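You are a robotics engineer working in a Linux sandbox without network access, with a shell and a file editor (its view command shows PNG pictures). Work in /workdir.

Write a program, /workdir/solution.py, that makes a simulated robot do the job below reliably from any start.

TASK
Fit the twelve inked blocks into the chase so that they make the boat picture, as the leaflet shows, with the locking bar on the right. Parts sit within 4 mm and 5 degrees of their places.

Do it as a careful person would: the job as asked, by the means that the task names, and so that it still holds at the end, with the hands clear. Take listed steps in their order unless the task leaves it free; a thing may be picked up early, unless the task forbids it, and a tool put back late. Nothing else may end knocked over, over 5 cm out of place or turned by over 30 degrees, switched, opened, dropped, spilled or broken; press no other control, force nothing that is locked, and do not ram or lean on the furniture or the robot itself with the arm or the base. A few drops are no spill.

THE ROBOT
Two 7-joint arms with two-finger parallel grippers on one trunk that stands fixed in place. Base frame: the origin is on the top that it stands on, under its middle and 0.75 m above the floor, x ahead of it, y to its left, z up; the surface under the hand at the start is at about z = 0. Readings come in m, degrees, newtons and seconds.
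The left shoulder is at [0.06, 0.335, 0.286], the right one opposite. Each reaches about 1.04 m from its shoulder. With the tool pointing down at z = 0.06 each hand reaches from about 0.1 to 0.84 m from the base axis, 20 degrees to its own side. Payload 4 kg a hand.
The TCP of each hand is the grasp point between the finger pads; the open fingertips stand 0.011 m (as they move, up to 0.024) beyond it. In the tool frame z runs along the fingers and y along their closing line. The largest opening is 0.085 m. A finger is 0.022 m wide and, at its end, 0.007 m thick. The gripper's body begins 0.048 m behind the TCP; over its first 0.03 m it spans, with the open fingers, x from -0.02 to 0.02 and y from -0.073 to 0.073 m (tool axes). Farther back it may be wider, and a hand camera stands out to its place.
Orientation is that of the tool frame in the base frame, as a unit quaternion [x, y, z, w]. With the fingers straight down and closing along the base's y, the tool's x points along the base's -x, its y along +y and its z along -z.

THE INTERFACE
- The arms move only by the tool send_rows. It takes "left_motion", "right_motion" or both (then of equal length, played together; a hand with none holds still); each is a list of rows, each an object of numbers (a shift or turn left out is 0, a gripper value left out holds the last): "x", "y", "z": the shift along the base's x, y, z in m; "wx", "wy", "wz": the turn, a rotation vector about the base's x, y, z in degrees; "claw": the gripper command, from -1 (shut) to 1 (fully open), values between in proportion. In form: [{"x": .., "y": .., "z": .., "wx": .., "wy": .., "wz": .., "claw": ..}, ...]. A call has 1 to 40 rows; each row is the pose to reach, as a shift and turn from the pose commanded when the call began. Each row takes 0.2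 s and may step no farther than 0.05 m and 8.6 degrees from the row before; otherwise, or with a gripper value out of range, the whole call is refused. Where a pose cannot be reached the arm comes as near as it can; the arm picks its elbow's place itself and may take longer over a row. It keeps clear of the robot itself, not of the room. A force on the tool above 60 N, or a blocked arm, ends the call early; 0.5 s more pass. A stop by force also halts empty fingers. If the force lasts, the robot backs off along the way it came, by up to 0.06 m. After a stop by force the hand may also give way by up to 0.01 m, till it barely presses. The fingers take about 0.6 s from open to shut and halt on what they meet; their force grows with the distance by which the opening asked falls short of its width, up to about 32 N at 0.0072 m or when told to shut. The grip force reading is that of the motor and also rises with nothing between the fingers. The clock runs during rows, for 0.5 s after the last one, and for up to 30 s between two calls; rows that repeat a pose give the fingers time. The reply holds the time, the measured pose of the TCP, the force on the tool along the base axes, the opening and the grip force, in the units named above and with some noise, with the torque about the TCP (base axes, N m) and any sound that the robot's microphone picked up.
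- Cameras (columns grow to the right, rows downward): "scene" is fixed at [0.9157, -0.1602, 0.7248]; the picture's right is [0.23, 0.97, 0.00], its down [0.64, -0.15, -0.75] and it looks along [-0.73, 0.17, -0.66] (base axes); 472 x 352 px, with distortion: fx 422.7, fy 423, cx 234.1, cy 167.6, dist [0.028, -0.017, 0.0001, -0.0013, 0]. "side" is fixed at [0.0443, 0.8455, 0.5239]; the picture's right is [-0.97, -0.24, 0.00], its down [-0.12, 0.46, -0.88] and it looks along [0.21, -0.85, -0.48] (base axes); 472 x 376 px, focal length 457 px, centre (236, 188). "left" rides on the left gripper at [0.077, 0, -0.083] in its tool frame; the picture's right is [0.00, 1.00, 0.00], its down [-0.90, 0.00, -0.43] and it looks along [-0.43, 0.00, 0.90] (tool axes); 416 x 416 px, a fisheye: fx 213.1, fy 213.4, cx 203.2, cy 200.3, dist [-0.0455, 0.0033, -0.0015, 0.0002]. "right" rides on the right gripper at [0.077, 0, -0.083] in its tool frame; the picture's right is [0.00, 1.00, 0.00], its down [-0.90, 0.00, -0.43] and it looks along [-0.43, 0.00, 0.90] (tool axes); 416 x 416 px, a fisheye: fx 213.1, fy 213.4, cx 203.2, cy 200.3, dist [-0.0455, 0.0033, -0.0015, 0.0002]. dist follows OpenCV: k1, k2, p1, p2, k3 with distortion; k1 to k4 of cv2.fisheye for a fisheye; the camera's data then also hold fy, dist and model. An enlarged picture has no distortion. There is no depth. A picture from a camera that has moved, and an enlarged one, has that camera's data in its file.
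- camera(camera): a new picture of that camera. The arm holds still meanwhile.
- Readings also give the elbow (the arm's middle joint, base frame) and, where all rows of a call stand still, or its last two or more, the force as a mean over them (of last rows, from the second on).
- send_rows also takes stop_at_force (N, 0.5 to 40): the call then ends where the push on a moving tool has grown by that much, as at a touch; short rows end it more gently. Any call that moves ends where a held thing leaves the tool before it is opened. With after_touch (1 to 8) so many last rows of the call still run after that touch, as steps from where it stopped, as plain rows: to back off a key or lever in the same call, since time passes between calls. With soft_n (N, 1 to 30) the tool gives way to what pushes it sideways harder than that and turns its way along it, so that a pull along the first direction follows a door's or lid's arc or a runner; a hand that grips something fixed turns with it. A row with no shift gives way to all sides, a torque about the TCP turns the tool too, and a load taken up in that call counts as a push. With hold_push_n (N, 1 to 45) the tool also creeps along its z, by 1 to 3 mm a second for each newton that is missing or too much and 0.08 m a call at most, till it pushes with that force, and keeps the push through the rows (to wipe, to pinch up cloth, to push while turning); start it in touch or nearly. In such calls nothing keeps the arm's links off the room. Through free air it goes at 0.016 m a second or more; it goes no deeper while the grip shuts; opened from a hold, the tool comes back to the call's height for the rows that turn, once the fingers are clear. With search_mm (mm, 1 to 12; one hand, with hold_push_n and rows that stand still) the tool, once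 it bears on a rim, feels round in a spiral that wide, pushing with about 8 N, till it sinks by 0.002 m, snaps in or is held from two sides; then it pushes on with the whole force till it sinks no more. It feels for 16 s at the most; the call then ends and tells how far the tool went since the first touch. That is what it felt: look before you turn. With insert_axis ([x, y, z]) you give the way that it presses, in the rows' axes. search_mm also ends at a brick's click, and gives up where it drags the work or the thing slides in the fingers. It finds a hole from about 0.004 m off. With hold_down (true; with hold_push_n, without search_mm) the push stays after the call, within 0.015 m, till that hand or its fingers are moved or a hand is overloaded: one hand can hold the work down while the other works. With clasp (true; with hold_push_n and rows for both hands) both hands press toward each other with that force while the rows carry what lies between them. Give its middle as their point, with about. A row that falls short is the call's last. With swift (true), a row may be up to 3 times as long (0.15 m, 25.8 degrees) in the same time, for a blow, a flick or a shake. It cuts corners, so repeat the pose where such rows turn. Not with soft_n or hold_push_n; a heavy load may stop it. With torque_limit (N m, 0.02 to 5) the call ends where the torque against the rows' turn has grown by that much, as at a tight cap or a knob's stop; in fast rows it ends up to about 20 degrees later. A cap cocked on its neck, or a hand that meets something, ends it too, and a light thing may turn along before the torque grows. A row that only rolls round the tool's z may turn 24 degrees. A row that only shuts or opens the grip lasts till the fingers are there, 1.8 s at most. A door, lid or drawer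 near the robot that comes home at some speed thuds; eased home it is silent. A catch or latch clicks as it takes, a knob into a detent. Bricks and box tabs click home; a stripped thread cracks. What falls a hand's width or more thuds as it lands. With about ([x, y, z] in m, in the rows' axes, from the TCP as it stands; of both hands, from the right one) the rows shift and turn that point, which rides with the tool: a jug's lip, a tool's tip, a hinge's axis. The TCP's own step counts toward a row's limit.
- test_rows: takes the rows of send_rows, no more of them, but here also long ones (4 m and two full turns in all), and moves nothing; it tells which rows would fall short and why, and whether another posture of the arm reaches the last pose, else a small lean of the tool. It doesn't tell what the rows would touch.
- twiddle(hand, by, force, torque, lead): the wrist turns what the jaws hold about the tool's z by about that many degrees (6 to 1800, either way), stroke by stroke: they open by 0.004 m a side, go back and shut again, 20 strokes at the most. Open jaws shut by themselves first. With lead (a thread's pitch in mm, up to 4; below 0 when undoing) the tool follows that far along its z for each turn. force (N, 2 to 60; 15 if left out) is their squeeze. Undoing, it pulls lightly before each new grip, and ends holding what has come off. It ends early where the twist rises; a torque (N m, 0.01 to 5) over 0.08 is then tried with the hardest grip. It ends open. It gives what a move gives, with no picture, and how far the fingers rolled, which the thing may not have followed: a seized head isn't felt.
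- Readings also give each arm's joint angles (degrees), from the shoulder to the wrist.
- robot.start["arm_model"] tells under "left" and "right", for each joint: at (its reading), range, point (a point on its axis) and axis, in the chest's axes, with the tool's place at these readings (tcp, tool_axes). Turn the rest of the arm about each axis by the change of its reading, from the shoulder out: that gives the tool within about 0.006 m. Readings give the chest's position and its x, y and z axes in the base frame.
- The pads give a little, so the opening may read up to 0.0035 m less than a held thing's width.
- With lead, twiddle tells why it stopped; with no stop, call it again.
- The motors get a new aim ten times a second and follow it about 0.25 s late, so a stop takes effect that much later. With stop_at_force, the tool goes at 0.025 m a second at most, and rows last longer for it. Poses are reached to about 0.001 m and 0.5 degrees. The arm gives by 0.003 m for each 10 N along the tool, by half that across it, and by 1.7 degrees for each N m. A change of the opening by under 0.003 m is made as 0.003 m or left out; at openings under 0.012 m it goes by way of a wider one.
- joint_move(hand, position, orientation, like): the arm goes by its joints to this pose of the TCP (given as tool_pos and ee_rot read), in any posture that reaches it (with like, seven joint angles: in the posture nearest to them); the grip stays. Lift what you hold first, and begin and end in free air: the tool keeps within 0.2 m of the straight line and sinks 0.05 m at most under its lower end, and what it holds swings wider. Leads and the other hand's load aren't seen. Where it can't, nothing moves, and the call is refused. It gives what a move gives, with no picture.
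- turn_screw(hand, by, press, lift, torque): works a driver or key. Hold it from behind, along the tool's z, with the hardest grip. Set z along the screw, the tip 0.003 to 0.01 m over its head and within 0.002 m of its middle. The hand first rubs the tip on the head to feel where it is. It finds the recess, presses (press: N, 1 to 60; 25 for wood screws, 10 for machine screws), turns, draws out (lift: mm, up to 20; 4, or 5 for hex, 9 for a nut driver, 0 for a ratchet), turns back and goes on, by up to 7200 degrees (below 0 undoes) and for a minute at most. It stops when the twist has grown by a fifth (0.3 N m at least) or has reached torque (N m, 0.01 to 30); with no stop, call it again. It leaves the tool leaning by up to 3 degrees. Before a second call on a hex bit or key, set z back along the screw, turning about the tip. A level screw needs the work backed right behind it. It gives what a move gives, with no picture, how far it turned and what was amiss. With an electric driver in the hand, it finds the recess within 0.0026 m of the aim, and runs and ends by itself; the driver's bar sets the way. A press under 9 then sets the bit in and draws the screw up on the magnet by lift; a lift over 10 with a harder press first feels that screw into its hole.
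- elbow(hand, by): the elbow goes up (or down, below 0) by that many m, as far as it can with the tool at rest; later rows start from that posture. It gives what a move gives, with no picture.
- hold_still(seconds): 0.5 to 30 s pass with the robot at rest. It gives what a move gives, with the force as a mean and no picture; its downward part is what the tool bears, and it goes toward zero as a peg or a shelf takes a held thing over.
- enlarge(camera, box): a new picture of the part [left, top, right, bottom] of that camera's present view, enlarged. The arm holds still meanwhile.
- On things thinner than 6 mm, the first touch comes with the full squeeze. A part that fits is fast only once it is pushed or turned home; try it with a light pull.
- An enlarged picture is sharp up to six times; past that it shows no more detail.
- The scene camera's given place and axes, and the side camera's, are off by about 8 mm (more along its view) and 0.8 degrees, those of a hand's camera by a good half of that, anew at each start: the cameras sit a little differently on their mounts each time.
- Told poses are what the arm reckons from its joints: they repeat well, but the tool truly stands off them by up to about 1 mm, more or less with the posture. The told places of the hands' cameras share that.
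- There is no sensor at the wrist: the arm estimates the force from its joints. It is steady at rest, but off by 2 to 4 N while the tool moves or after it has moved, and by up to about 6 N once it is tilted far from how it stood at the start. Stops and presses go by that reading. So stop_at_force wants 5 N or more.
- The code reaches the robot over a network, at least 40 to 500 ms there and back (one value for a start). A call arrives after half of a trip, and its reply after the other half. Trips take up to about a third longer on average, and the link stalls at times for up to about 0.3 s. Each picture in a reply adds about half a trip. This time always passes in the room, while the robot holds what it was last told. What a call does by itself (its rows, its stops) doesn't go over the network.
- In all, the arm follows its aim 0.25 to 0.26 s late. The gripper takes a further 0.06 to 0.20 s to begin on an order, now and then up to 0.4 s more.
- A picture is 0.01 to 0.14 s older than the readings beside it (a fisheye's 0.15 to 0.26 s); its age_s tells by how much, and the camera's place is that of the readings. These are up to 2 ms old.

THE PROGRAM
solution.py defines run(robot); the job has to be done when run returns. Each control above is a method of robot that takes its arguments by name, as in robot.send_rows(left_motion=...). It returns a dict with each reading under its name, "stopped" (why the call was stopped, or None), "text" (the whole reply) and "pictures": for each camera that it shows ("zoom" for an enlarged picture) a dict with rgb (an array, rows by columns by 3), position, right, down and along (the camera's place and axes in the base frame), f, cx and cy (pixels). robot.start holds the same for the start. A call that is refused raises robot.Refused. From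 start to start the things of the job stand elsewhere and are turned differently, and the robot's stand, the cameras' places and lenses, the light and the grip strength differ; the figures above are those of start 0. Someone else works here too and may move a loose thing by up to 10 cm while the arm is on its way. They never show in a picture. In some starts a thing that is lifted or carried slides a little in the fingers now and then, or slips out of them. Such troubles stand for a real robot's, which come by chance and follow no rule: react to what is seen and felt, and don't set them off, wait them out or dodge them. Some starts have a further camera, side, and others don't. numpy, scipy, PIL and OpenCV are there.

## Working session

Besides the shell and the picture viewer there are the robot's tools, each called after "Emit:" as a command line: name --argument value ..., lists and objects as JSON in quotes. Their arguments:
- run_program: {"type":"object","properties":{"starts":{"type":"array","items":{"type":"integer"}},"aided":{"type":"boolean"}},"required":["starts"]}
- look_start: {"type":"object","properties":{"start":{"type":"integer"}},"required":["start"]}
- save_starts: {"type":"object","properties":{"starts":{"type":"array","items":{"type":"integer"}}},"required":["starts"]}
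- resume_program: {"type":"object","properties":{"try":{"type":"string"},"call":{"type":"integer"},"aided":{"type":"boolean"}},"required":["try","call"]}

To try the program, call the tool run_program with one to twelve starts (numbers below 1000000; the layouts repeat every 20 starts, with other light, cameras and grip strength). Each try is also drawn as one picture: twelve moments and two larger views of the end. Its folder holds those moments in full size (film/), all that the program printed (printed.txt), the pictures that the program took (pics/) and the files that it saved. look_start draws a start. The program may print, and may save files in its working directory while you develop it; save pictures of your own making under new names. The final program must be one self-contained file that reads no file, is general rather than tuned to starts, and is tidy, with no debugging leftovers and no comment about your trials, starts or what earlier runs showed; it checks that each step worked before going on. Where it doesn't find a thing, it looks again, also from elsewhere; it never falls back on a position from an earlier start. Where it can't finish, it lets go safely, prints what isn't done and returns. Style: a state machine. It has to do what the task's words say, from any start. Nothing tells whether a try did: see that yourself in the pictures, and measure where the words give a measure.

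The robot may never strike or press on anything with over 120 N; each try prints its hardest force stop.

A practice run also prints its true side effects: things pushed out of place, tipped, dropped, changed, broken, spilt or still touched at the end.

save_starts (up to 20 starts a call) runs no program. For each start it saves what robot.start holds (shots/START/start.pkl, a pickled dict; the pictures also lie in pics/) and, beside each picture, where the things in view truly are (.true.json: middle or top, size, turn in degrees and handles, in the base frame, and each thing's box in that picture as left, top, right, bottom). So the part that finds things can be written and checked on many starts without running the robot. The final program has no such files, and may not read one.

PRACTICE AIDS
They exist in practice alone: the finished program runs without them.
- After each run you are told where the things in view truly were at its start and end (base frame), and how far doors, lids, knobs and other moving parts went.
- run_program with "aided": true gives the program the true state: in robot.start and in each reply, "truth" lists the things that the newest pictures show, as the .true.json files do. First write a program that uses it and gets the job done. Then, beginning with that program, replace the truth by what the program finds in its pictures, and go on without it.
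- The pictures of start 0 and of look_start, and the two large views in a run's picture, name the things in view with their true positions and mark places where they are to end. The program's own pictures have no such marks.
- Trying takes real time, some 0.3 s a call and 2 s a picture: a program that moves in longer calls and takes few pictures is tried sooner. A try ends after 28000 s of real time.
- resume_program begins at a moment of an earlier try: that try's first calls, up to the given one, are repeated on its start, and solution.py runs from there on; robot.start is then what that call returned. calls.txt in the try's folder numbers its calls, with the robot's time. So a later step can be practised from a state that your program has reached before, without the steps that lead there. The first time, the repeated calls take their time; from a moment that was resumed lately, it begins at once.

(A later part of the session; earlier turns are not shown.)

View /workdir/v/m.png

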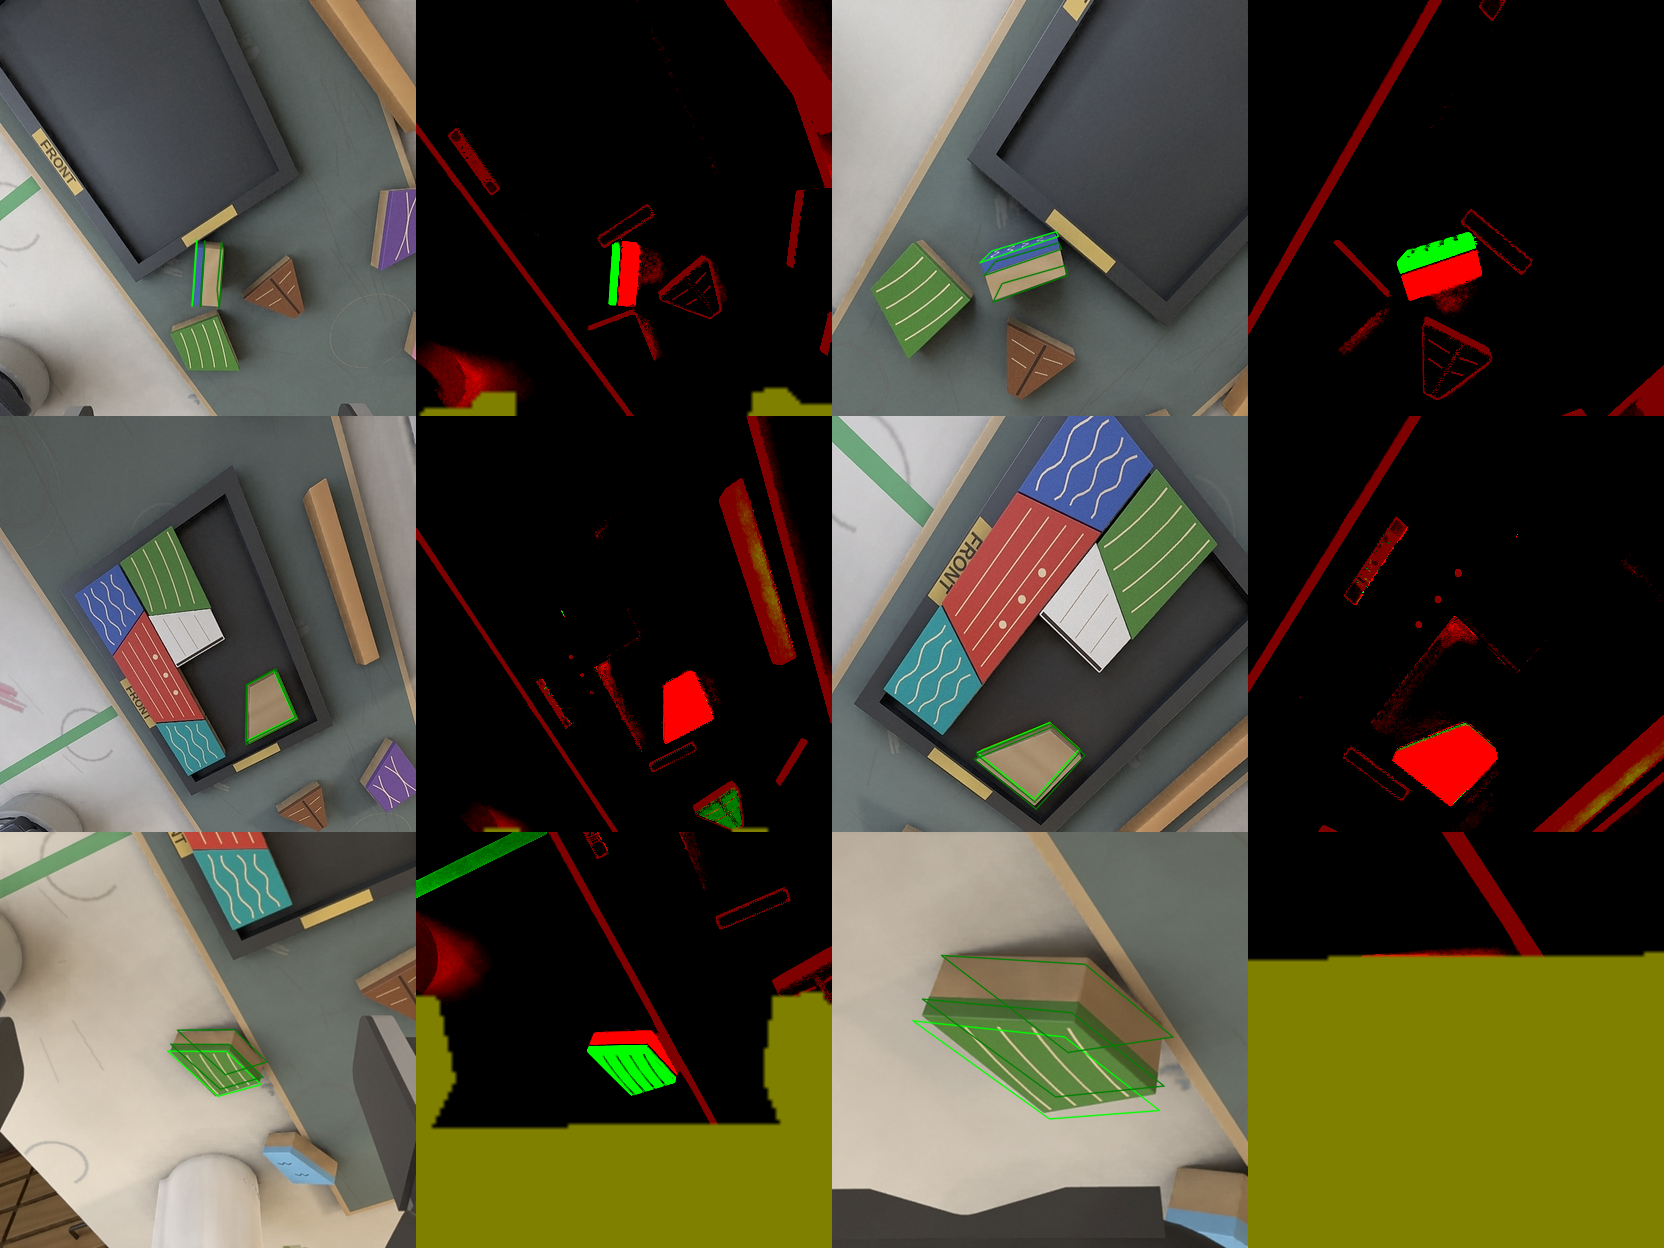

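```bash
cd /workdir && ls && wc -l src/*.py && cat src/1_model.py
```

```text
build.sh
core.py
dv.py
lib0.py
lv.py
par.sh
pics
runs
shots
solution.py
src
src_008
start0
t1.py
t10.py
t11.py
t12.py
t13.py
t14.py
t2.py
t3.py
t4.py
t5.py
t6.py
t7.py
t8.py
t9.py
v
  267 src/1_model.py
  578 src/2_vision.py
  179 src/3_arm.py
  233 src/4_plan.py
  493 src/5_job.py
   82 src/dev.py
 1832 total
"""Fit the twelve woodcut blocks and the locking bar into the printing chase.

The hand cameras find the chase and the parts by their colours and edges. Each part is
taken by its top few millimetres, so that the fingers stay above its neighbours. It is
lowered beside them, pushed against them, let go and then looked at.

Lengths are in millimetres and angles in degrees. A pose is a 4 x 4 matrix. The frame of
a part, and of the chase, lies in its top face: x to the right of the picture, y to its
back, z up.
"""
from collections import Counter, namedtuple
from enum import Enum, auto
from itertools import product

import cv2
import numpy as np
from scipy.ndimage import gaussian_filter1d
from scipy.optimize import least_squares
from scipy.spatial.transform import Rotation

# --------------------------------------------------------------------------- poses

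UP = np.array([0.0, 0.0, 1.0])
FINGERS_DOWN = np.diag([-1.0, 1.0, -1.0, 1.0])


def shift(x=0.0, y=0.0, z=0.0):
    pose = np.eye(4)
    pose[:3, 3] = x, y, z
    return pose


def turn(x=0.0, y=0.0, z=0.0):
    pose = np.eye(4)
    pose[:3, :3] = Rotation.from_rotvec([x, y, z], degrees=True).as_matrix()
    return pose


def from_vector(vector):
    return shift(*vector[:3]) @ turn(*vector[3:])


def to_vector(pose):
    return np.r_[pose[:3, 3], Rotation.from_matrix(pose[:3, :3]).as_rotvec(degrees=True)]


def inverse(pose):
    return np.linalg.inv(pose)


def apply(pose, points):
    return np.asarray(points) @ pose[:3, :3].T + pose[:3, 3]


def unit(vectors):
    return vectors / np.maximum(np.linalg.norm(vectors, axis=-1, keepdims=True), 1e-9)


def difference(a, b):
    """Distance and angle between two poses."""
    vector = to_vector(inverse(a) @ b)
    return np.linalg.norm(vector[:3]), np.linalg.norm(vector[3:])


def swing(a, b):
    """The shortest rotation vector that brings one direction onto the other."""
    axis = np.cross(a, b) + [1e-7, 0, 0]
    return unit(axis) * np.degrees(np.arctan2(np.linalg.norm(axis), a @ b))


def lean_and_yaw(pose):
    """Split a rotation into a turn about the vertical and the lean that follows it."""
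    lean = swing(UP, pose[:3, 2])
    upright = turn(*-lean) @ pose
    return lean, np.degrees(np.arctan2(upright[1, 0], upright[0, 0]))


def tilt_of(pose):
    return np.degrees(np.arccos(np.clip(pose[2, 2], -1, 1)))


def levelled(pose):
    return shift(*pose[:3, 3]) @ turn(z=lean_and_yaw(pose)[1])


# --------------------------------------------------------------------------- things


def rectangle(left, right, front, back):
    return np.array([[left, front], [right, front], [right, back], [left, back]], float)


def side_normals(corners):
    along = unit(np.roll(corners, -1, axis=0) - corners)
    return np.c_[along[:, 1], -along[:, 0]]


def inset(corners, by):
    after = side_normals(corners)
    before = np.roll(after, 1, axis=0)
    return corners - by * (before + after) / (1 + (before * after).sum(1))[:, None]


def centroid(corners):
    moments = cv2.moments(np.float32(corners))
    return np.array([moments["m10"], moments["m01"]]) / moments["m00"]


def at_height(corners, z):
    return np.c_[corners, np.full(len(corners), z)]


class Solid:
    """An upright convex prism, placed by a pose."""

    def __init__(self, pose, corners, low, high):
        normals = side_normals(corners)
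        local = np.r_[at_height(normals, 0), [UP, -UP]]
        self.normals = local @ pose[:3, :3].T
        self.limits = np.r_[(normals * corners).sum(1), high, -low] + self.normals @ pose[:3, 3]

    def clearance(self, points):
        return (points @ self.normals.T - self.limits).max(1)

    def hides(self, eye, points, margin):
        """Which of the points lie behind this solid, grown by the margin."""
        start = self.normals @ eye - self.limits - margin
        rate = (points - eye) @ self.normals.T
        crossing = -start / np.where(np.abs(rate) < 1e-9, 1e-9, rate)
        enter = np.where(rate < 0, crossing, 0).max(1)
        leave = np.where(rate >= 0, crossing, 1).min(1)
        return enter < np.minimum(leave, 1 - 4.0 / np.linalg.norm(points - eye, axis=1))


PICTURE_MIDDLE = np.array([97.0, 69.0])
PLAY = 0.15             # each part is this much smaller, all round, than its field
RIM = 12.0              # width of the chase's rim
FLOOR = -10.0           # heights in the chase's frame
BOARD = -14.0
TABLE = -26.0
BLOCK_TOP = 12.0
OPENING = rectangle(-97.5, 97.5, -69.5, 69.5)
OUTSIDE = inset(OPENING, -RIM)
WALLS = [np.array([OUTSIDE[i - 1], OUTSIDE[i], OPENING[i], OPENING[i - 1]])
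         for i in range(4)]     # left, front, right, back
LABELS = (rectangle(-25, 25, -80.1, -70.5), rectangle(98.4, 108, -25, 25))
BOARD_AREA = rectangle(-440, 440, -105, 165)
TRIM = 8.0              # the board's wooden edging
WORK_AREA = rectangle(-560, 560, -260, 205)
LEAFLET = shift(0, 185, TABLE) @ turn(x=-26)    # it stands behind the board and leans back


class Part:
    """A block or the bar: its shape, its colour and its place in the chase.

    The colour is (log red/green, log blue/green, log brightness), with the chase's floor
    as grey. The ink covers the top and a band round the upper end of the sides. blur is
    how far the outline that a camera sees may lie off the true one.
    """

    def __init__(self, name, row, field, colour, height=22.0, band=7.0, mast=None, blur=0.4):
        field = np.array(field, float) - PICTURE_MIDDLE
        middle = centroid(field)
        self.name, self.row, self.height, self.band, self.mast = name, row, height, band, mast
        self.colour, self.blur = np.array(colour), blur
        self.corners = inset(field - middle, PLAY)
        self.normals = side_normals(self.corners)
        self.radius = np.linalg.norm(self.corners, axis=1).max()
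        self.place = shift(*middle, FLOOR + height)
        self.middle = -height / 2 * UP
        self.vertices = np.r_[at_height(self.corners, 0.0), at_height(self.corners, -height)]

    def solid(self, pose):
        return Solid(pose, self.corners, -self.height, 0.0)

    def top(self, pose):
        return apply(pose, self.vertices[:4])

    def heights(self, pose):
        return apply(pose, self.vertices)[:, 2]


# In the leaflet's order: front row, middle row, back row, locking bar.
BLOCKS = [
    Part("sea", 0, [(0, 0), (52, 0), (36, 44), (0, 44)], (-0.26, 0.56, 4.6)),
    Part("hull", 0, [(52, 0), (118, 0), (138, 44), (36, 44)], (0.96, -0.22, 4.45)),
    Part("wake", 0, [(118, 0), (180, 0), (180, 44), (138, 44)], (-0.68, -0.09, 4.5)),
    Part("headland", 1, [(0, 44), (42, 44), (62, 92), (0, 92)], (-0.42, -0.68, 4.5)),
    Part("jib", 1, [(42, 44), (88, 44), (88, 92), (62, 92)], (0.06, -0.10, 5.3), mast=3.0),
    Part("sail", 1, [(88, 44), (140, 44), (116, 92), (88, 92)], (0.66, -0.89, 4.6)),
    Part("hill", 1, [(140, 44), (180, 44), (180, 92), (116, 92)], (0.35, 0.58, 4.6)),
    Part("cloud", 2, [(0, 92), (30, 92), (38, 138), (0, 138)], (0.0, 0.01, 4.75)),
    Part("dawn sky", 2, [(30, 92), (62, 92), (81, 138), (38, 138)], (0.46, 0.08, 5.1)),
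    Part("topsail", 2, [(62, 92), (116, 92), (93, 138), (81, 138)], (0.40, -0.28, 4.45)),
    Part("gull", 2, [(116, 92), (146, 92), (136, 138), (93, 138)], (-0.35, 0.19, 5.05)),
    Part("sun", 2, [(146, 92), (180, 92), (180, 138), (136, 138)], (0.23, -1.2, 4.8)),
]
BAR = Part("locking bar", 3, rectangle(180, 194, 0, 138), (0.33, -0.49, 4.8), 20.0, 20.0, blur=0.7)
PARTS = BLOCKS + [BAR]
WOOD = np.array([0.23, -0.37, 4.6])


def chase_walls(chase):
    return [Solid(chase, wall, BOARD, 0.0) for wall in WALLS]


class Ground:
    """What a part can rest on: the table, the board, the chase and the other parts."""

    def __init__(self, chase, poses):
        self.chase, self.poses = chase, poses
        self.table, self.board, self.floor = chase[2, 3] + np.array([TABLE, BOARD, FLOOR])

    def beyond(self, area, pose):
        """How far a pose's origin lies outside an area of the chase's frame."""
        spot = apply(inverse(self.chase), pose[:3, 3])[:2]
        return ((spot - area) * side_normals(area)).sum(1).max()

    def holds(self, pose):
        return self.beyond(WORK_AREA, pose) < 0

    def neighbours(self, part, pose, within):
        return [other for other, place in self.poses.items() if other is not part
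                and np.linalg.norm(place[:2, 3] - pose[:2, 3]) < within]

    def levels(self, part, pose):
        """The heights at which the part's foot may lie flat near this pose."""
        levels = [self.table] * bool(self.beyond(BOARD_AREA, pose) > -10)
        if self.beyond(BOARD_AREA, pose) < 10 and self.beyond(OUTSIDE, pose) > -10:
            levels.append(self.board)
        if self.beyond(OUTSIDE, pose) < 10:
            levels += [self.floor, self.chase[2, 3]]
        return levels + [self.poses[other][2, 3] for other in self.neighbours(part, pose, 35)[:1]]

    def uneven(self, part, pose):
        """Whether there is anything near this pose for the part to lean on."""
        return bool(-8 < self.beyond(BOARD_AREA, pose) < part.radius + 8
                    or self.beyond(OUTSIDE, pose) < part.radius
                    or self.neighbours(part, pose, part.radius + 20))

    def bears(self, part, pose):
        return self.table - 12 < part.heights(pose).min() < self.chase[2, 3] + BLOCK_TOP + 5

    def taken(self, part, pose):
        """Whether another part is known to be there."""
        spots = apply(pose, [part.middle, (0, 0, 0)])
        return any(other.solid(self.poses[other]).clearance(spots).min() < 3
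                   for other in self.neighbours(part, pose, 90))


def fingertip(gap):
    """How far the fingertips stand beyond the grasp point at this opening."""
    return np.interp(gap, [0, 14, 30, 38, 46.5, 53, 60.5, 72, 85],
                     [23.8, 24.2, 23.7, 22.9, 21.6, 20.5, 18.9, 15.7, 10.9])


def finger_solids(tool, gap):
    """The gripper, as far as it can stand in its own camera's view."""
    tip, half = fingertip(gap), gap / 2
    solids = [Solid(tool, rectangle(-30, 30, -45, 45), -80, -48)]
    for mirror in (np.eye(4), turn(z=180)):
        solids += [Solid(tool @ mirror, rectangle(-11, 11, half + 0.8, half + 9), tip - 40, tip),
                   Solid(tool @ mirror, rectangle(-12, 12, half + 4, half + 22), tip - 45, tip - 10),
                   Solid(tool @ mirror, rectangle(-20, 20, half + 2, 75), -80, tip - 35)]
    return solids
```

```bash
cd /workdir && sed -n 1,520p src/2_vision.py
```

```text
# --------------------------------------------------------------------------- pictures


Face = namedtuple("Face", "spots colours")


def camera_pose(picture):
    pose = shift(*np.asarray(picture["position"]) * 1000)
    axes = np.array([picture["right"], picture["down"], picture["along"]]).T
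    pose[:3, :3] = Rotation.from_matrix(axes).as_matrix()
    return pose


class View:
    """An enlarged picture of a hand camera, with that camera's corrections."""

    def __init__(self, picture, tool, gap, mount=np.eye(4), cast=np.zeros(3)):
        self.rgb = np.float32(picture["rgb"])
        self.focal, self.centre = picture["f"], np.array([picture["cx"], picture["cy"]])
        self.told, self.tool, self.cast = camera_pose(picture), tool, cast
        self.fingers = finger_solids(tool, gap)
        self.correct(mount)

    def correct(self, mount):
        self.camera = self.told @ mount
        self.eye = self.camera[:3, 3]

    def local(self, points):
        return (points - self.eye) @ self.camera[:3, :3]

    def project(self, points):
        local = self.local(points)
        return self.focal * local[..., :2] / np.maximum(local[..., 2:], 1.0) + self.centre

    def pixel_size(self, point):
        return max(self.local(point)[2], 1.0) / self.focal

    def contains(self, pixels, border=0.0):
        limit = np.array(self.rgb.shape[1::-1]) - 1 - border
        return ((pixels >= border) & (pixels <= limit)).all(-1)

    def sample(self, pixels):
        return cv2.remap(self.rgb, np.float32(pixels), None, cv2.INTER_LINEAR,
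                         borderMode=cv2.BORDER_REPLICATE)

    def colour(self, rgb):
        logs = np.log(rgb + 8.0)
        return np.stack([logs[..., 0] - logs[..., 1], logs[..., 2] - logs[..., 1],
                         logs.mean(-1)], -1) - self.cast

    def sees(self, points, solids=()):
        seen = self.contains(self.project(points), 4.0)
        for solid in self.fingers + list(solids):
            seen &= ~solid.hides(self.eye, points, 0.6)
        return seen

    def face(self, pose, corners, solids=()):
        """Visible spots all over a flat face and their colours, or None if it is hidden."""
        a, b = (grid.reshape(-1, 1) for grid in np.meshgrid(*[np.linspace(0.08, 0.92, 13)] * 2))
        spots = at_height((corners[0] * (1 - a) + corners[1] * a) * (1 - b)
                          + (corners[3] * (1 - a) + corners[2] * a) * b, 0.0)
        spots = spots[self.sees(apply(pose, spots), solids)]
        if len(spots) < 30:
            return None
        return Face(spots, self.colour(self.sample(self.project(apply(pose, spots))[None])[0]))

    def from_above(self, z, size=1.0, reach=330.0):
        """The picture laid onto a level plane: image, where it is valid, and its origin."""
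        height, width = self.rgb.shape[:2]
        pixels = np.array([[0, 0], [width, 0], [width, height], [0, height]])
        rays = at_height((pixels - self.centre) / self.focal, 1.0) @ self.camera[:3, :3].T
        spots = rays[:, :2] * (self.eye[2] - z) / np.maximum(-rays[:, 2:], 0.05)
        spots = self.eye[:2] + np.clip(spots, -reach, reach)
        origin, end = spots.min(0), spots.max(0) + 8 * size
        xs, ys = np.meshgrid(np.arange(origin[0], end[0], size), np.arange(origin[1], end[1], size))
        pixels = self.project(np.stack([xs, ys, np.full_like(xs, z)], -1))
        blur = 0.4 * size / self.pixel_size(np.r_[(origin + end) / 2, z])
        image = cv2.remap(cv2.GaussianBlur(self.rgb, (0, 0), max(blur, 0.3)), np.float32(pixels),
                          None, cv2.INTER_LINEAR, borderMode=cv2.BORDER_REPLICATE)
        return np.uint8(image), self.contains(pixels), origin


def colour_error(colour, wanted):
    """How unlike the wanted one a colour is; up to about 3 it may be the same."""
    red, blue, bright = np.moveaxis(colour - wanted, -1, 0)
    hue, strength = unit(wanted[:2]), np.linalg.norm(wanted[:2])
    paler = (red * hue[0] + blue * hue[1]) / (0.05 + 0.17 * strength)
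    other = (blue * hue[0] - red * hue[1]) / (0.05 + 0.06 * strength)
    return np.sqrt(paler ** 2 + other ** 2 + (bright / 0.3) ** 2)


# --------------------------------------------------------------------------- edges

INK, PLAIN, DARKER = range(3)
Edges = namedtuple("Edges", "points along outward kind line")
Found = namedtuple("Found", "points normals pixels weights lines")
Sighting = namedtuple("Sighting", "pose support coverage detail", defaults=(0.0, 0.0, 0.0))


def sample_lines(lines, spacing):
    """Points along lines, each given as (start, end, outward direction, kind of edge)."""
    rows = []
    for number, (start, end, outward, kind) in enumerate(lines):
        length = np.linalg.norm(end - start)
        count = max(2, int(length / spacing))
        gap = min(2.5 / length, 0.3)
        rows += [(start + (end - start) * share, (end - start) / length, outward, kind, number)
                 for share in np.linspace(gap, 1 - gap, count)]
    return Edges(*(np.array(column) for column in zip(*rows)))


def side_pixels(part, pose, view):
    """For each side of the part, how many pixels a millimetre of its height takes up."""
    middles = at_height(part.corners + np.roll(part.corners, -1, axis=0), 0.0) / 2
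    facing = (unit(apply(inverse(pose), view.eye) - middles)[:, :2] * part.normals).sum(1)
    return facing / view.pixel_size(pose[:3, 3])


def part_edges(part, pose, view, lit, kinds):
    """The part's visible edges. The top's colour ends at the INK edges: on the lit sides,
    where the band is as bright as the top, that is the band's lower edge."""
    top = at_height(part.corners, 0.0)
    lines = []
    for side, scale in enumerate(side_pixels(part, pose, view)):
        start, end, outward = top[side], top[(side + 1) % 4], np.r_[part.normals[side], 0.0]
        if INK in kinds and part.mast and side == 1:
            lines.append((start - part.mast * outward, end - part.mast * outward, outward, DARKER))
        elif INK in kinds:
            depth = part.band * (side in lit)
            lines.append((start - depth * UP, end - depth * UP, outward, INK))
        if PLAIN in kinds:
            depths = {0.0, part.band, part.height} if scale * part.band > 3 else {0.0}
            lines += [(start - depth * UP, end - depth * UP, outward, PLAIN) for depth in depths]
    return sample_lines(lines, 3.0)


def chase_edges(fine):
    """The edges of the labels and, if fine, the stretches of the rim between them."""
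    def loop(corners, sign, kind):
        top = at_height(corners, 0.0)
        return [(top[i], top[(i + 1) % 4], sign * normal, kind)
                for i, normal in enumerate(at_height(side_normals(corners), 0.0))]

    labels = sample_lines(loop(LABELS[0], 1, DARKER) + loop(LABELS[1], 1, DARKER), 4.0)
    if not fine:
        return labels
    rim = sample_lines(loop(OPENING, -1, DARKER) + loop(OUTSIDE, 1, PLAIN), 5.0)
    apart = np.linalg.norm(rim.points[:, None] - labels.points, axis=2).min(1) > 6
    rim = rim._replace(line=rim.line + 8)
    return Edges(*(np.r_[a, b[apart]] for a, b in zip(labels, rim)))


def find_edges(view, pose, edges, reach, solids=(), top=None):
    """Search across each visible edge point, up to reach, for the step in colour."""
    points = apply(pose, edges.points)
    seen = view.sees(points, solids)
    edges, points = Edges(*(column[seen] for column in edges)), points[seen]
    if len(points) < 8:
        return None
    pixel = view.pixel_size(points.mean(0))
    pixels = view.project(points)
    along = unit(view.project(points + edges.along @ pose[:3, :3].T) - pixels)
    normals = np.c_[along[:, 1], -along[:, 0]]
    outward = view.project(points + edges.outward @ pose[:3, :3].T) - pixels
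    normals *= np.sign((normals * outward).sum(1))[:, None]

    beside = int(2 * max(2.0, 0.7 / pixel))
    half = int(2 * max(1.5, reach / pixel)) + 1
    steps = np.arange(-half - 3 * beside, half + 3 * beside + 1) / 2
    across = pixels[:, None] + steps[:, None] * normals[:, None]
    profiles = np.mean([view.sample(across + offset * max(1.0, 0.6 / pixel) * along[:, None])
                        for offset in range(-2, 3)], axis=0)
    slopes = 2 * gaussian_filter1d(np.sqrt(profiles + 4), 1.6, axis=1, order=1)
    strength = np.where((edges.kind == DARKER)[:, None], np.maximum(-slopes.sum(2), 0) / 1.7,
                        np.linalg.norm(slopes, axis=2))

    def window(values, offset=0):
        return values[:, 3 * beside + offset:values.shape[1] - 3 * beside + offset]

    peak = (window(strength) > window(strength, -1)) & (window(strength) >= window(strength, 1))
    score = np.minimum(window(strength), 0.5 + 0.2 * window(strength)) * peak
    score *= 1 - 0.5 * (np.arange(-half, half + 1) / half) ** 2
    if top is not None:
        nearest = np.argsort(np.linalg.norm(edges.points[:, None] - top.spots, axis=2), axis=1)[:, :25]
        error = view.colour(profiles) - np.median(top.colours[nearest], axis=1)[:, None]
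        hue = (error[..., :2] ** 2).sum(2) / (
            0.08 + 0.25 * np.linalg.norm(np.median(top.colours, axis=0)[:2])) ** 2
        alike = np.exp(-hue - (error[..., 2] / 0.22) ** 2)
        beyond = np.max([window(alike, k * beside) for k in (1, 2, 3)], axis=0)
        within = np.max([window(alike, -k * beside) for k in (1, 2)], axis=0)
        score *= np.where((edges.kind == INK)[:, None], within * (1.02 - beyond), 0.5)
    rows, best = np.arange(len(points)), score.argmax(1)
    before, at, after = (strength[rows, best + 3 * beside + k] for k in (-1, 0, 1))
    offsets = best - half + np.clip(0.5 * (before - after) / (before - 2 * at + after - 1e-9), -1, 1)
    weights = np.clip((score[rows, best] - 0.015) / 0.08, 0, 1)
    return Found(edges.points, normals, pixels + normals * offsets[:, None] / 2, weights, edges.line)


def misfit(view, pose, found):
    return ((view.project(apply(pose, found.points)) - found.pixels) * found.normals).sum(1)


def solve_pose(view, pose, found, prior, spread, tolerance):
    """Move the pose onto the edges found; the prior holds it within the spread per axis."""
    spread = np.asarray(spread, float)
    for _ in range(4):
        errors = misfit(view, pose, found)
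        slopes = np.array([misfit(view, pose @ nudge, found) - errors for nudge in NUDGES]).T / 0.01
        weights = found.weights / (1 + (errors / tolerance) ** 2) ** 2 / tolerance ** 2
        normal = slopes.T @ (slopes * weights[:, None]) + np.diag(spread ** -2.0)
        pull = slopes.T @ (errors * weights) + to_vector(inverse(prior) @ pose) / spread ** 2
        pose = pose @ from_vector(-np.linalg.solve(normal, pull))
    return pose


NUDGES = [from_vector(0.01 * axis) for axis in np.eye(6)]


def agreement(view, pose, found, blur=0.4):
    """For each edge point, how well the picture bears it out (0 to 1)."""
    tolerance = max(0.8, blur / view.pixel_size(pose[:3, 3]))
    return found.weights * np.exp(-0.5 * (misfit(view, pose, found) / tolerance) ** 2)


def fit_outline(view, part, start, prior, spread, reaches, solids, lit):
    pose = start
    for reach in reaches:
        top = view.face(pose, part.corners, solids)
        if top is None or colour_error(np.median(top.colours, axis=0), part.colour) > 4:
            return Sighting(start)
        edges = part_edges(part, pose, view, lit, (INK, PLAIN) if reach < 1 else (INK,))
        found = find_edges(view, pose, edges, reach, solids, top)
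        if found is None:
            return Sighting(start)
        tolerance = max(0.6, max(0.4 * reach, part.blur) / view.pixel_size(pose[:3, 3]))
        pose = solve_pose(view, pose, found, prior, spread, tolerance)
    outline = part_edges(part, pose, view, lit, (INK,))
    found = find_edges(view, pose, outline, 1.0, solids, top)
    others = find_edges(view, pose, part_edges(part, pose, view, lit, (PLAIN,)), 0.8, solids)
    if found is None or others is None:
        return Sighting(start)
    agreed = agreement(view, pose, found, part.blur)
    by_side = [agreed[found.lines == line].mean() for line in set(found.lines)]
    return Sighting(pose, (agreed.mean() + np.mean(by_side)) / 2, len(agreed) / len(outline.line),
                    agreement(view, pose, others, part.blur).mean())


def fit_part(view, part, start, spread, solids=(), reaches=(6, 3, 1.5, 0.8)):
    """The part's pose near start, and how well the picture bears out its edges."""
    best, lit = fit_outline(view, part, start, start, spread, reaches, solids, ()), ()
    scales = side_pixels(part, best.pose, view)
    for side in np.argsort(-scales):
        if scales[side] * part.band > 1 and best.support > 0.25:
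            fit = fit_outline(view, part, best.pose, start, spread, reaches, solids, lit + (side,))
            if merit(fit) > merit(best):
                best, lit = fit, lit + (side,)
    return best


def merit(sighting):
    return (0.75 * sighting.support + 0.25 * sighting.detail) * min(1.0, sighting.coverage / 0.75)


def fit_chase(view, start, spread, reaches, solids=()):
    pose = start
    for reach in reaches:
        found = find_edges(view, pose, chase_edges(reach < 3), reach, solids)
        if found is None:
            return Sighting(start)
        tolerance = max(0.5, 0.4 * reach / view.pixel_size(pose[:3, 3]))
        pose = solve_pose(view, pose, found, start, spread, tolerance)
    return Sighting(pose, agreement(view, pose, found).mean(),
                    len(found.weights) / len(chase_edges(True).line))


# --------------------------------------------------------------------------- searching

SEEN = 0.72             # the merit of a sighting that counts
SURE = 0.88             # and of one that needs no second look
LIKELY = 0.6            # the share of a fallen part's body that must be borne out
FIXED = 1e-3
LYING = (30, 30, FIXED, FIXED, FIXED, 30)
BEARINGS = np.radians(np.arange(0, 360, 3))
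COMPASS = np.c_[np.cos(BEARINGS), np.sin(BEARINGS)]
Patch = namedtuple("Patch", "hull colour")


def disc(size):
    return cv2.getStructuringElement(cv2.MORPH_ELLIPSE, (size, size))


def find_chase(view, z):
    """The chase's rough pose from its two yellow labels, or None."""
    image, valid, origin = view.from_above(z)
    yellow = cv2.GaussianBlur(np.float32(image[..., :2]).min(2) - image[..., 2], (0, 0), 1.2)
    poses = []
    for threshold in (20, 35, 55):
        mask = cv2.morphologyEx(np.uint8((yellow > threshold) & valid), cv2.MORPH_CLOSE, np.ones((3, 3)))
        boxes = map(cv2.minAreaRect, cv2.findContours(mask, cv2.RETR_LIST, cv2.CHAIN_APPROX_SIMPLE)[0])
        spots = [origin + box[0] for box in boxes if 40 < max(box[1]) < 62 and 4 < min(box[1]) < 17]
        front, side = (label.mean(0) for label in LABELS)
        for a in spots:
            for b in spots:
                if abs(np.linalg.norm(b - a) / np.linalg.norm(side - front) - 1) < 0.12:
                    yaw = np.degrees(np.arctan2(*(b - a)[::-1]) - np.arctan2(*(side - front)[::-1]))
                    poses.append(shift(*(a + b) / 2, z) @ turn(z=yaw) @ shift(*-(front + side) / 2))
    fits = [fit_chase(view, pose, (20, 20, 20, 1.5, 1.5, 10), (5, 3, 2.5, 1.5, 1)) for pose in poses]
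    best = max(fits, key=lambda fit: fit.support, default=None)
    return best.pose if best and best.support > 0.4 else None


def find_patches(view, parts, z):
    """Areas of about a part's size that are even in colour or have one of the parts' inks."""
    image, valid, origin = view.from_above(z)
    colours = view.colour(np.float32(image))
    masks = [cv2.morphologyEx(np.uint8(colour_error(colours, part.colour) < 2.3), cv2.MORPH_CLOSE, disc(9))
             for part in parts]
    image = cv2.medianBlur(image, 7)
    smooth = cv2.GaussianBlur(np.sqrt(np.float32(image) + 4), (0, 0), 0.7)
    smooth += smooth - smooth.mean(2, keepdims=True)
    steepness = np.sqrt(sum((cv2.Sobel(smooth, -1, x, 1 - x) ** 2).sum(2) for x in (0, 1))) / 8
    masks += [np.uint8(steepness < threshold) for threshold in (0.09, 0.18, 0.36)]
    patches = []
    for mask in masks:
        mask = cv2.morphologyEx(mask * valid, cv2.MORPH_OPEN, disc(5))
        count, labels, stats, _ = cv2.connectedComponentsWithStats(mask, connectivity=4)
        for label in range(1, count):
            left, top, width, height, area = stats[label]
            if 200 < area < 4800 and max(width, height) < 170:
                rows, columns = np.nonzero(labels[top:top + height, left:left + width] == label)
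                hull = cv2.convexHull(np.int32(np.c_[columns + left, rows + top]))[:, 0] + origin
                rgb = np.median(image[rows + top, columns + left], axis=0)
                patches.append(Patch(hull, view.colour(rgb)))
    return patches


def likely_poses(part, patch, z):
    """Level poses at which the part's outline resembles the patch, with their misfits."""
    middle = centroid(patch.hull)
    seen = ((patch.hull - middle) @ COMPASS.T).max(0)
    model = (part.corners @ COMPASS.T).max(0)
    errors = np.array([np.std(seen - np.roll(model, step)) for step in range(len(COMPASS))])
    errors += 0.3 * max(abs(seen.mean() + 2 - model.mean()) - 2, 0)
    dips = np.flatnonzero((errors <= np.roll(errors, 1)) & (errors < np.roll(errors, -1)))
    return [(errors[step], shift(*middle, z) @ turn(z=np.degrees(BEARINGS[step])))
            for step in dips if errors[step] < min(errors.min() + 1.2, 0.15 * part.radius)]


def along_ray(view, pose, z):
    """The pose, moved along the line of sight to that height."""
    ray = pose[:3, 3] - view.eye
    return shift(*ray * (z - pose[2, 3]) / ray[2]) @ pose


def refine(view, part, starts, ground, solids=()):
    """The best fit from these rough poses: lying flat if that will do, else leaning."""
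    fits = [Sighting(starts[0])]
    for start in starts:
        for level in ground.levels(part, start):
            flat = along_ray(view, levelled(start), level + part.height)
            fits.append(fit_part(view, part, flat, LYING, solids))
    best = max(fits, key=merit)
    if merit(best) > 0.92:
        return best
    leans = [(8, 0), (-8, 0)] if part is BAR else 20 * COMPASS[::24]
    spread = (30, 30, 12, 25, FIXED if part is BAR else 25, 30)     # one view hides the bar's roll
    for start in starts[:3]:
        if ground.uneven(part, start):
            for guess in [start] + [levelled(start) @ turn(*lean) for lean in leans]:
                fit = fit_part(view, part, guess, spread, solids)
                if (tilt_of(fit.pose) < 50 and ground.bears(part, fit.pose)
                        and merit(fit) > max(merit(best) + 0.08, 0.8)):
                    fits.append(fit)
    return max(fits, key=merit)


def search(view, parts, ground, solids=()):
    """Sightings of those of the parts that the picture shows anywhere."""
    z = ground.board + BLOCKS[0].height
    patches = find_patches(view, parts, z)
    sightings = {}
    for part in parts:
        guesses = sorted((guess for patch in patches if colour_error(patch.colour, part.colour) < 3.2
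                          for guess in likely_poses(part, patch, z)), key=lambda guess: guess[0])
        starts = []
        for _, pose in guesses:
            if ground.holds(pose) and all(np.any(np.greater(difference(pose, start), (4, 12)))
                                          for start in starts):
                starts.append(pose)
        if starts:
            best = refine(view, part, starts[:6], ground, solids)
            if merit(best) > (SURE if ground.taken(part, best.pose) else 0.6):
                sightings[part] = best
    return sightings


def fit_held(view, part, expected):
    """The pose of a part between the fingers: as it was taken, unless it has slid or swung."""
    def held(along, across, depth, pitch, roll):
        """Six numbers in the part's frame, from those along and across the finger pads."""
        return np.array([across, along, depth, pitch, roll, 0] if part is BAR
                        else [along, across, depth, roll, pitch, 0])

    yaw = [0, 0, 0, 0, 0, 1.5]
    firm = fit_part(view, part, expected, held(6, 1, FIXED, FIXED, 1.5) + yaw)
    if merit(firm) > 0.92:
        return firm
    spread = held(6, 1, 1 if part is BAR else 4, 15, 1.5) + yaw
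    fits = [fit_part(view, part, expected @ from_vector(held(slide, 0, drop, pitch, 0)), spread)
            for slide, drop, pitch in product((0, 7, -7), (0, -3), (0, 6, -6, 18, -18))]
    return max(fits + [firm], key=lambda fit: merit(fit) + 0.06 * (fit is firm))


def calibrate(views, z):
    """The camera's offset on its mount and the chase's pose, from several views of the chase."""
    seen = [(view, pose) for view in views if (pose := find_chase(view, z)) is not None]
    if len(seen) < len(views) - 1:
        return None
    found = [find_edges(view, pose, chase_edges(True), 1.2) for view, pose in seen]
    first = seen[0][1]
    values = np.r_[np.zeros(6), first[:2, 3], lean_and_yaw(first)[1]]

    def unpack(values):
        return from_vector(values[:6]), shift(*values[6:8], z) @ turn(z=values[8])

    def residuals(values):
        mount, pose = unpack(values)
        errors = [values[:3] / 2, values[3:6] * 5]
        for (view, _), edges in zip(seen, found):
            view.correct(mount)
            errors.append(misfit(view, pose, edges) * edges.weights)
        return np.concatenate(errors)

    values = least_squares(residuals, values).x
    values = least_squares(residuals, values, loss="soft_l1", f_scale=0.4).x
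    if np.median(np.abs(residuals(values))) > 0.8 or np.any(np.abs(values[:6]) > [25] * 3 + [3] * 3):
        return None
    return unpack(values)


# --------------------------------------------------------------------------- fallen parts
# A part that has fallen may lie on any face. It is found by laying its whole body, with the
# ink and the bare wood, over several pictures.

Skin = namedtuple("Skin", "points normals areas inked")


def skin_of(part, spacing):
    """Points all over the part's surface, about its middle."""
    def band(side, upper, lower):
        start, end = part.corners[side], part.corners[(side + 1) % 4]
        return np.r_[at_height([end, start], upper), at_height([start, end], lower)]

    faces = [(part.vertices[:4], True), (part.vertices[:3:-1], part is BAR)]
    faces += [(band(side, 0.0, -part.band), True) for side in range(4)]
    faces += [(band(side, -part.band, -part.height), False) for side in range(4) if part is not BAR]
    rows = []
    for (p, q, r, s), inked in faces:
        counts = [max(1, round(np.linalg.norm(edge) / 2 / spacing)) for edge in (q - p + r - s, s - p + r - q)]
        for a, b in product(*[(np.arange(count) + 0.5) / count for count in counts]):
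            near, far = p + (q - p) * a, s + (r - s) * a
            normal = np.cross((q - p) * (1 - b) + (r - s) * b, far - near) / np.prod(counts)
            rows.append((near + (far - near) * b - part.middle, unit(normal), np.linalg.norm(normal), inked))
    return Skin(*(np.array(column) for column in zip(*rows)))


class Evidence:
    """How much each pixel of a view speaks for bare wood and for a part's ink (-1 to 1)."""

    def __init__(self, view, part, ground):
        self.view, self.part = view, part
        self.pixel = view.pixel_size(view.camera[:3, 2] * (ground.board - view.eye[2]) / view.camera[2, 2] + view.eye)
        self.ink = min(1.0, 0.1 + (np.linalg.norm(part.colour[:2]) / 0.35) ** 2)    # grey says little
        colours = view.colour(np.float32(cv2.medianBlur(np.uint8(view.rgb), 3)))
        colours[..., 2] = np.maximum(colours[..., 2], 4.4)                          # nor does shade
        wood, ink = (colour_error(colours * [1, 1, 0.5], (wanted - 0.1 * UP) * [1, 1, 0.5])
                     for wanted in (WOOD, part.colour))
        self.maps = np.clip(1.5 * np.array([np.minimum(1.9, ink + 0.4) - wood if self.ink > 0.9 else 1.9 - wood,
                                            np.minimum(2.2, wood + 0.4) - ink]), -1, 1)
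        self.maps[1] = np.minimum(self.maps[1], self.ink)
        known = self.known_wood(ground)
        self.maps[0][known] = np.minimum(self.maps[0][known], 0)
        if colour_error(WOOD, part.colour) < 4:
            self.maps[1][known] = np.minimum(self.maps[1][known], 0)
        rows, columns = np.mgrid[:view.rgb.shape[0]:4, :view.rgb.shape[1]:4]
        rays = at_height((np.c_[columns.ravel(), rows.ravel()] - view.centre) / view.focal, 1.0)
        points = apply(view.camera, 300 * rays)
        hidden = np.any([solid.hides(view.eye, points, 2.0) for solid in view.fingers], axis=0)
        self.maps *= 1 - cv2.resize(np.float32(hidden.reshape(rows.shape)), view.rgb.shape[1::-1])

    def known_wood(self, ground):
        """The pixels at which other things of a wooden colour are known to be."""
        mask = np.zeros(self.view.rgb.shape[:2], np.uint8)

        def paint(points, value=1):
            if self.view.local(points)[:, 2].min() > 20:
                cv2.fillConvexPoly(mask, cv2.convexHull(np.int32(self.view.project(points))), value)

        outer, inner = inset(BOARD_AREA, -2), inset(BOARD_AREA, TRIM + 2)
        for i in range(4):
            pieces = np.linspace(np.c_[outer[i - 1], inner[i - 1]].T, np.c_[outer[i], inner[i]].T, 20)
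            for ends in zip(pieces, pieces[1:]):
                paint(apply(ground.chase, np.r_[at_height(np.r_[ends], BOARD), at_height(np.r_[ends], TABLE)]))
        for label in LABELS:
            paint(apply(ground.chase, at_height(inset(label, -2), 0.0)))
        others = [(other, pose) for other, pose in ground.poses.items() if other is not self.part]
        for other, pose in others:
            paint(apply(pose, other.middle + 1.1 * (other.vertices - other.middle)))
        for other, pose in others:
            if colour_error(WOOD, other.colour) > 4:
                paint(other.top(pose), 0)
        return mask > 0

    def blurred(self, by):
        return np.pad([cv2.GaussianBlur(layer, (0, 0), by / self.pixel) for layer in self.maps],
                      ((0, 0), (1, 1), (1, 1)))

    def read(self, maps, layer, points):
        pixels = np.clip(self.view.project(points) + 1.5, 0, np.array(maps.shape[:0:-1]) - 1).astype(int)
        return maps[layer, pixels[..., 1], pixels[..., 0]]
```

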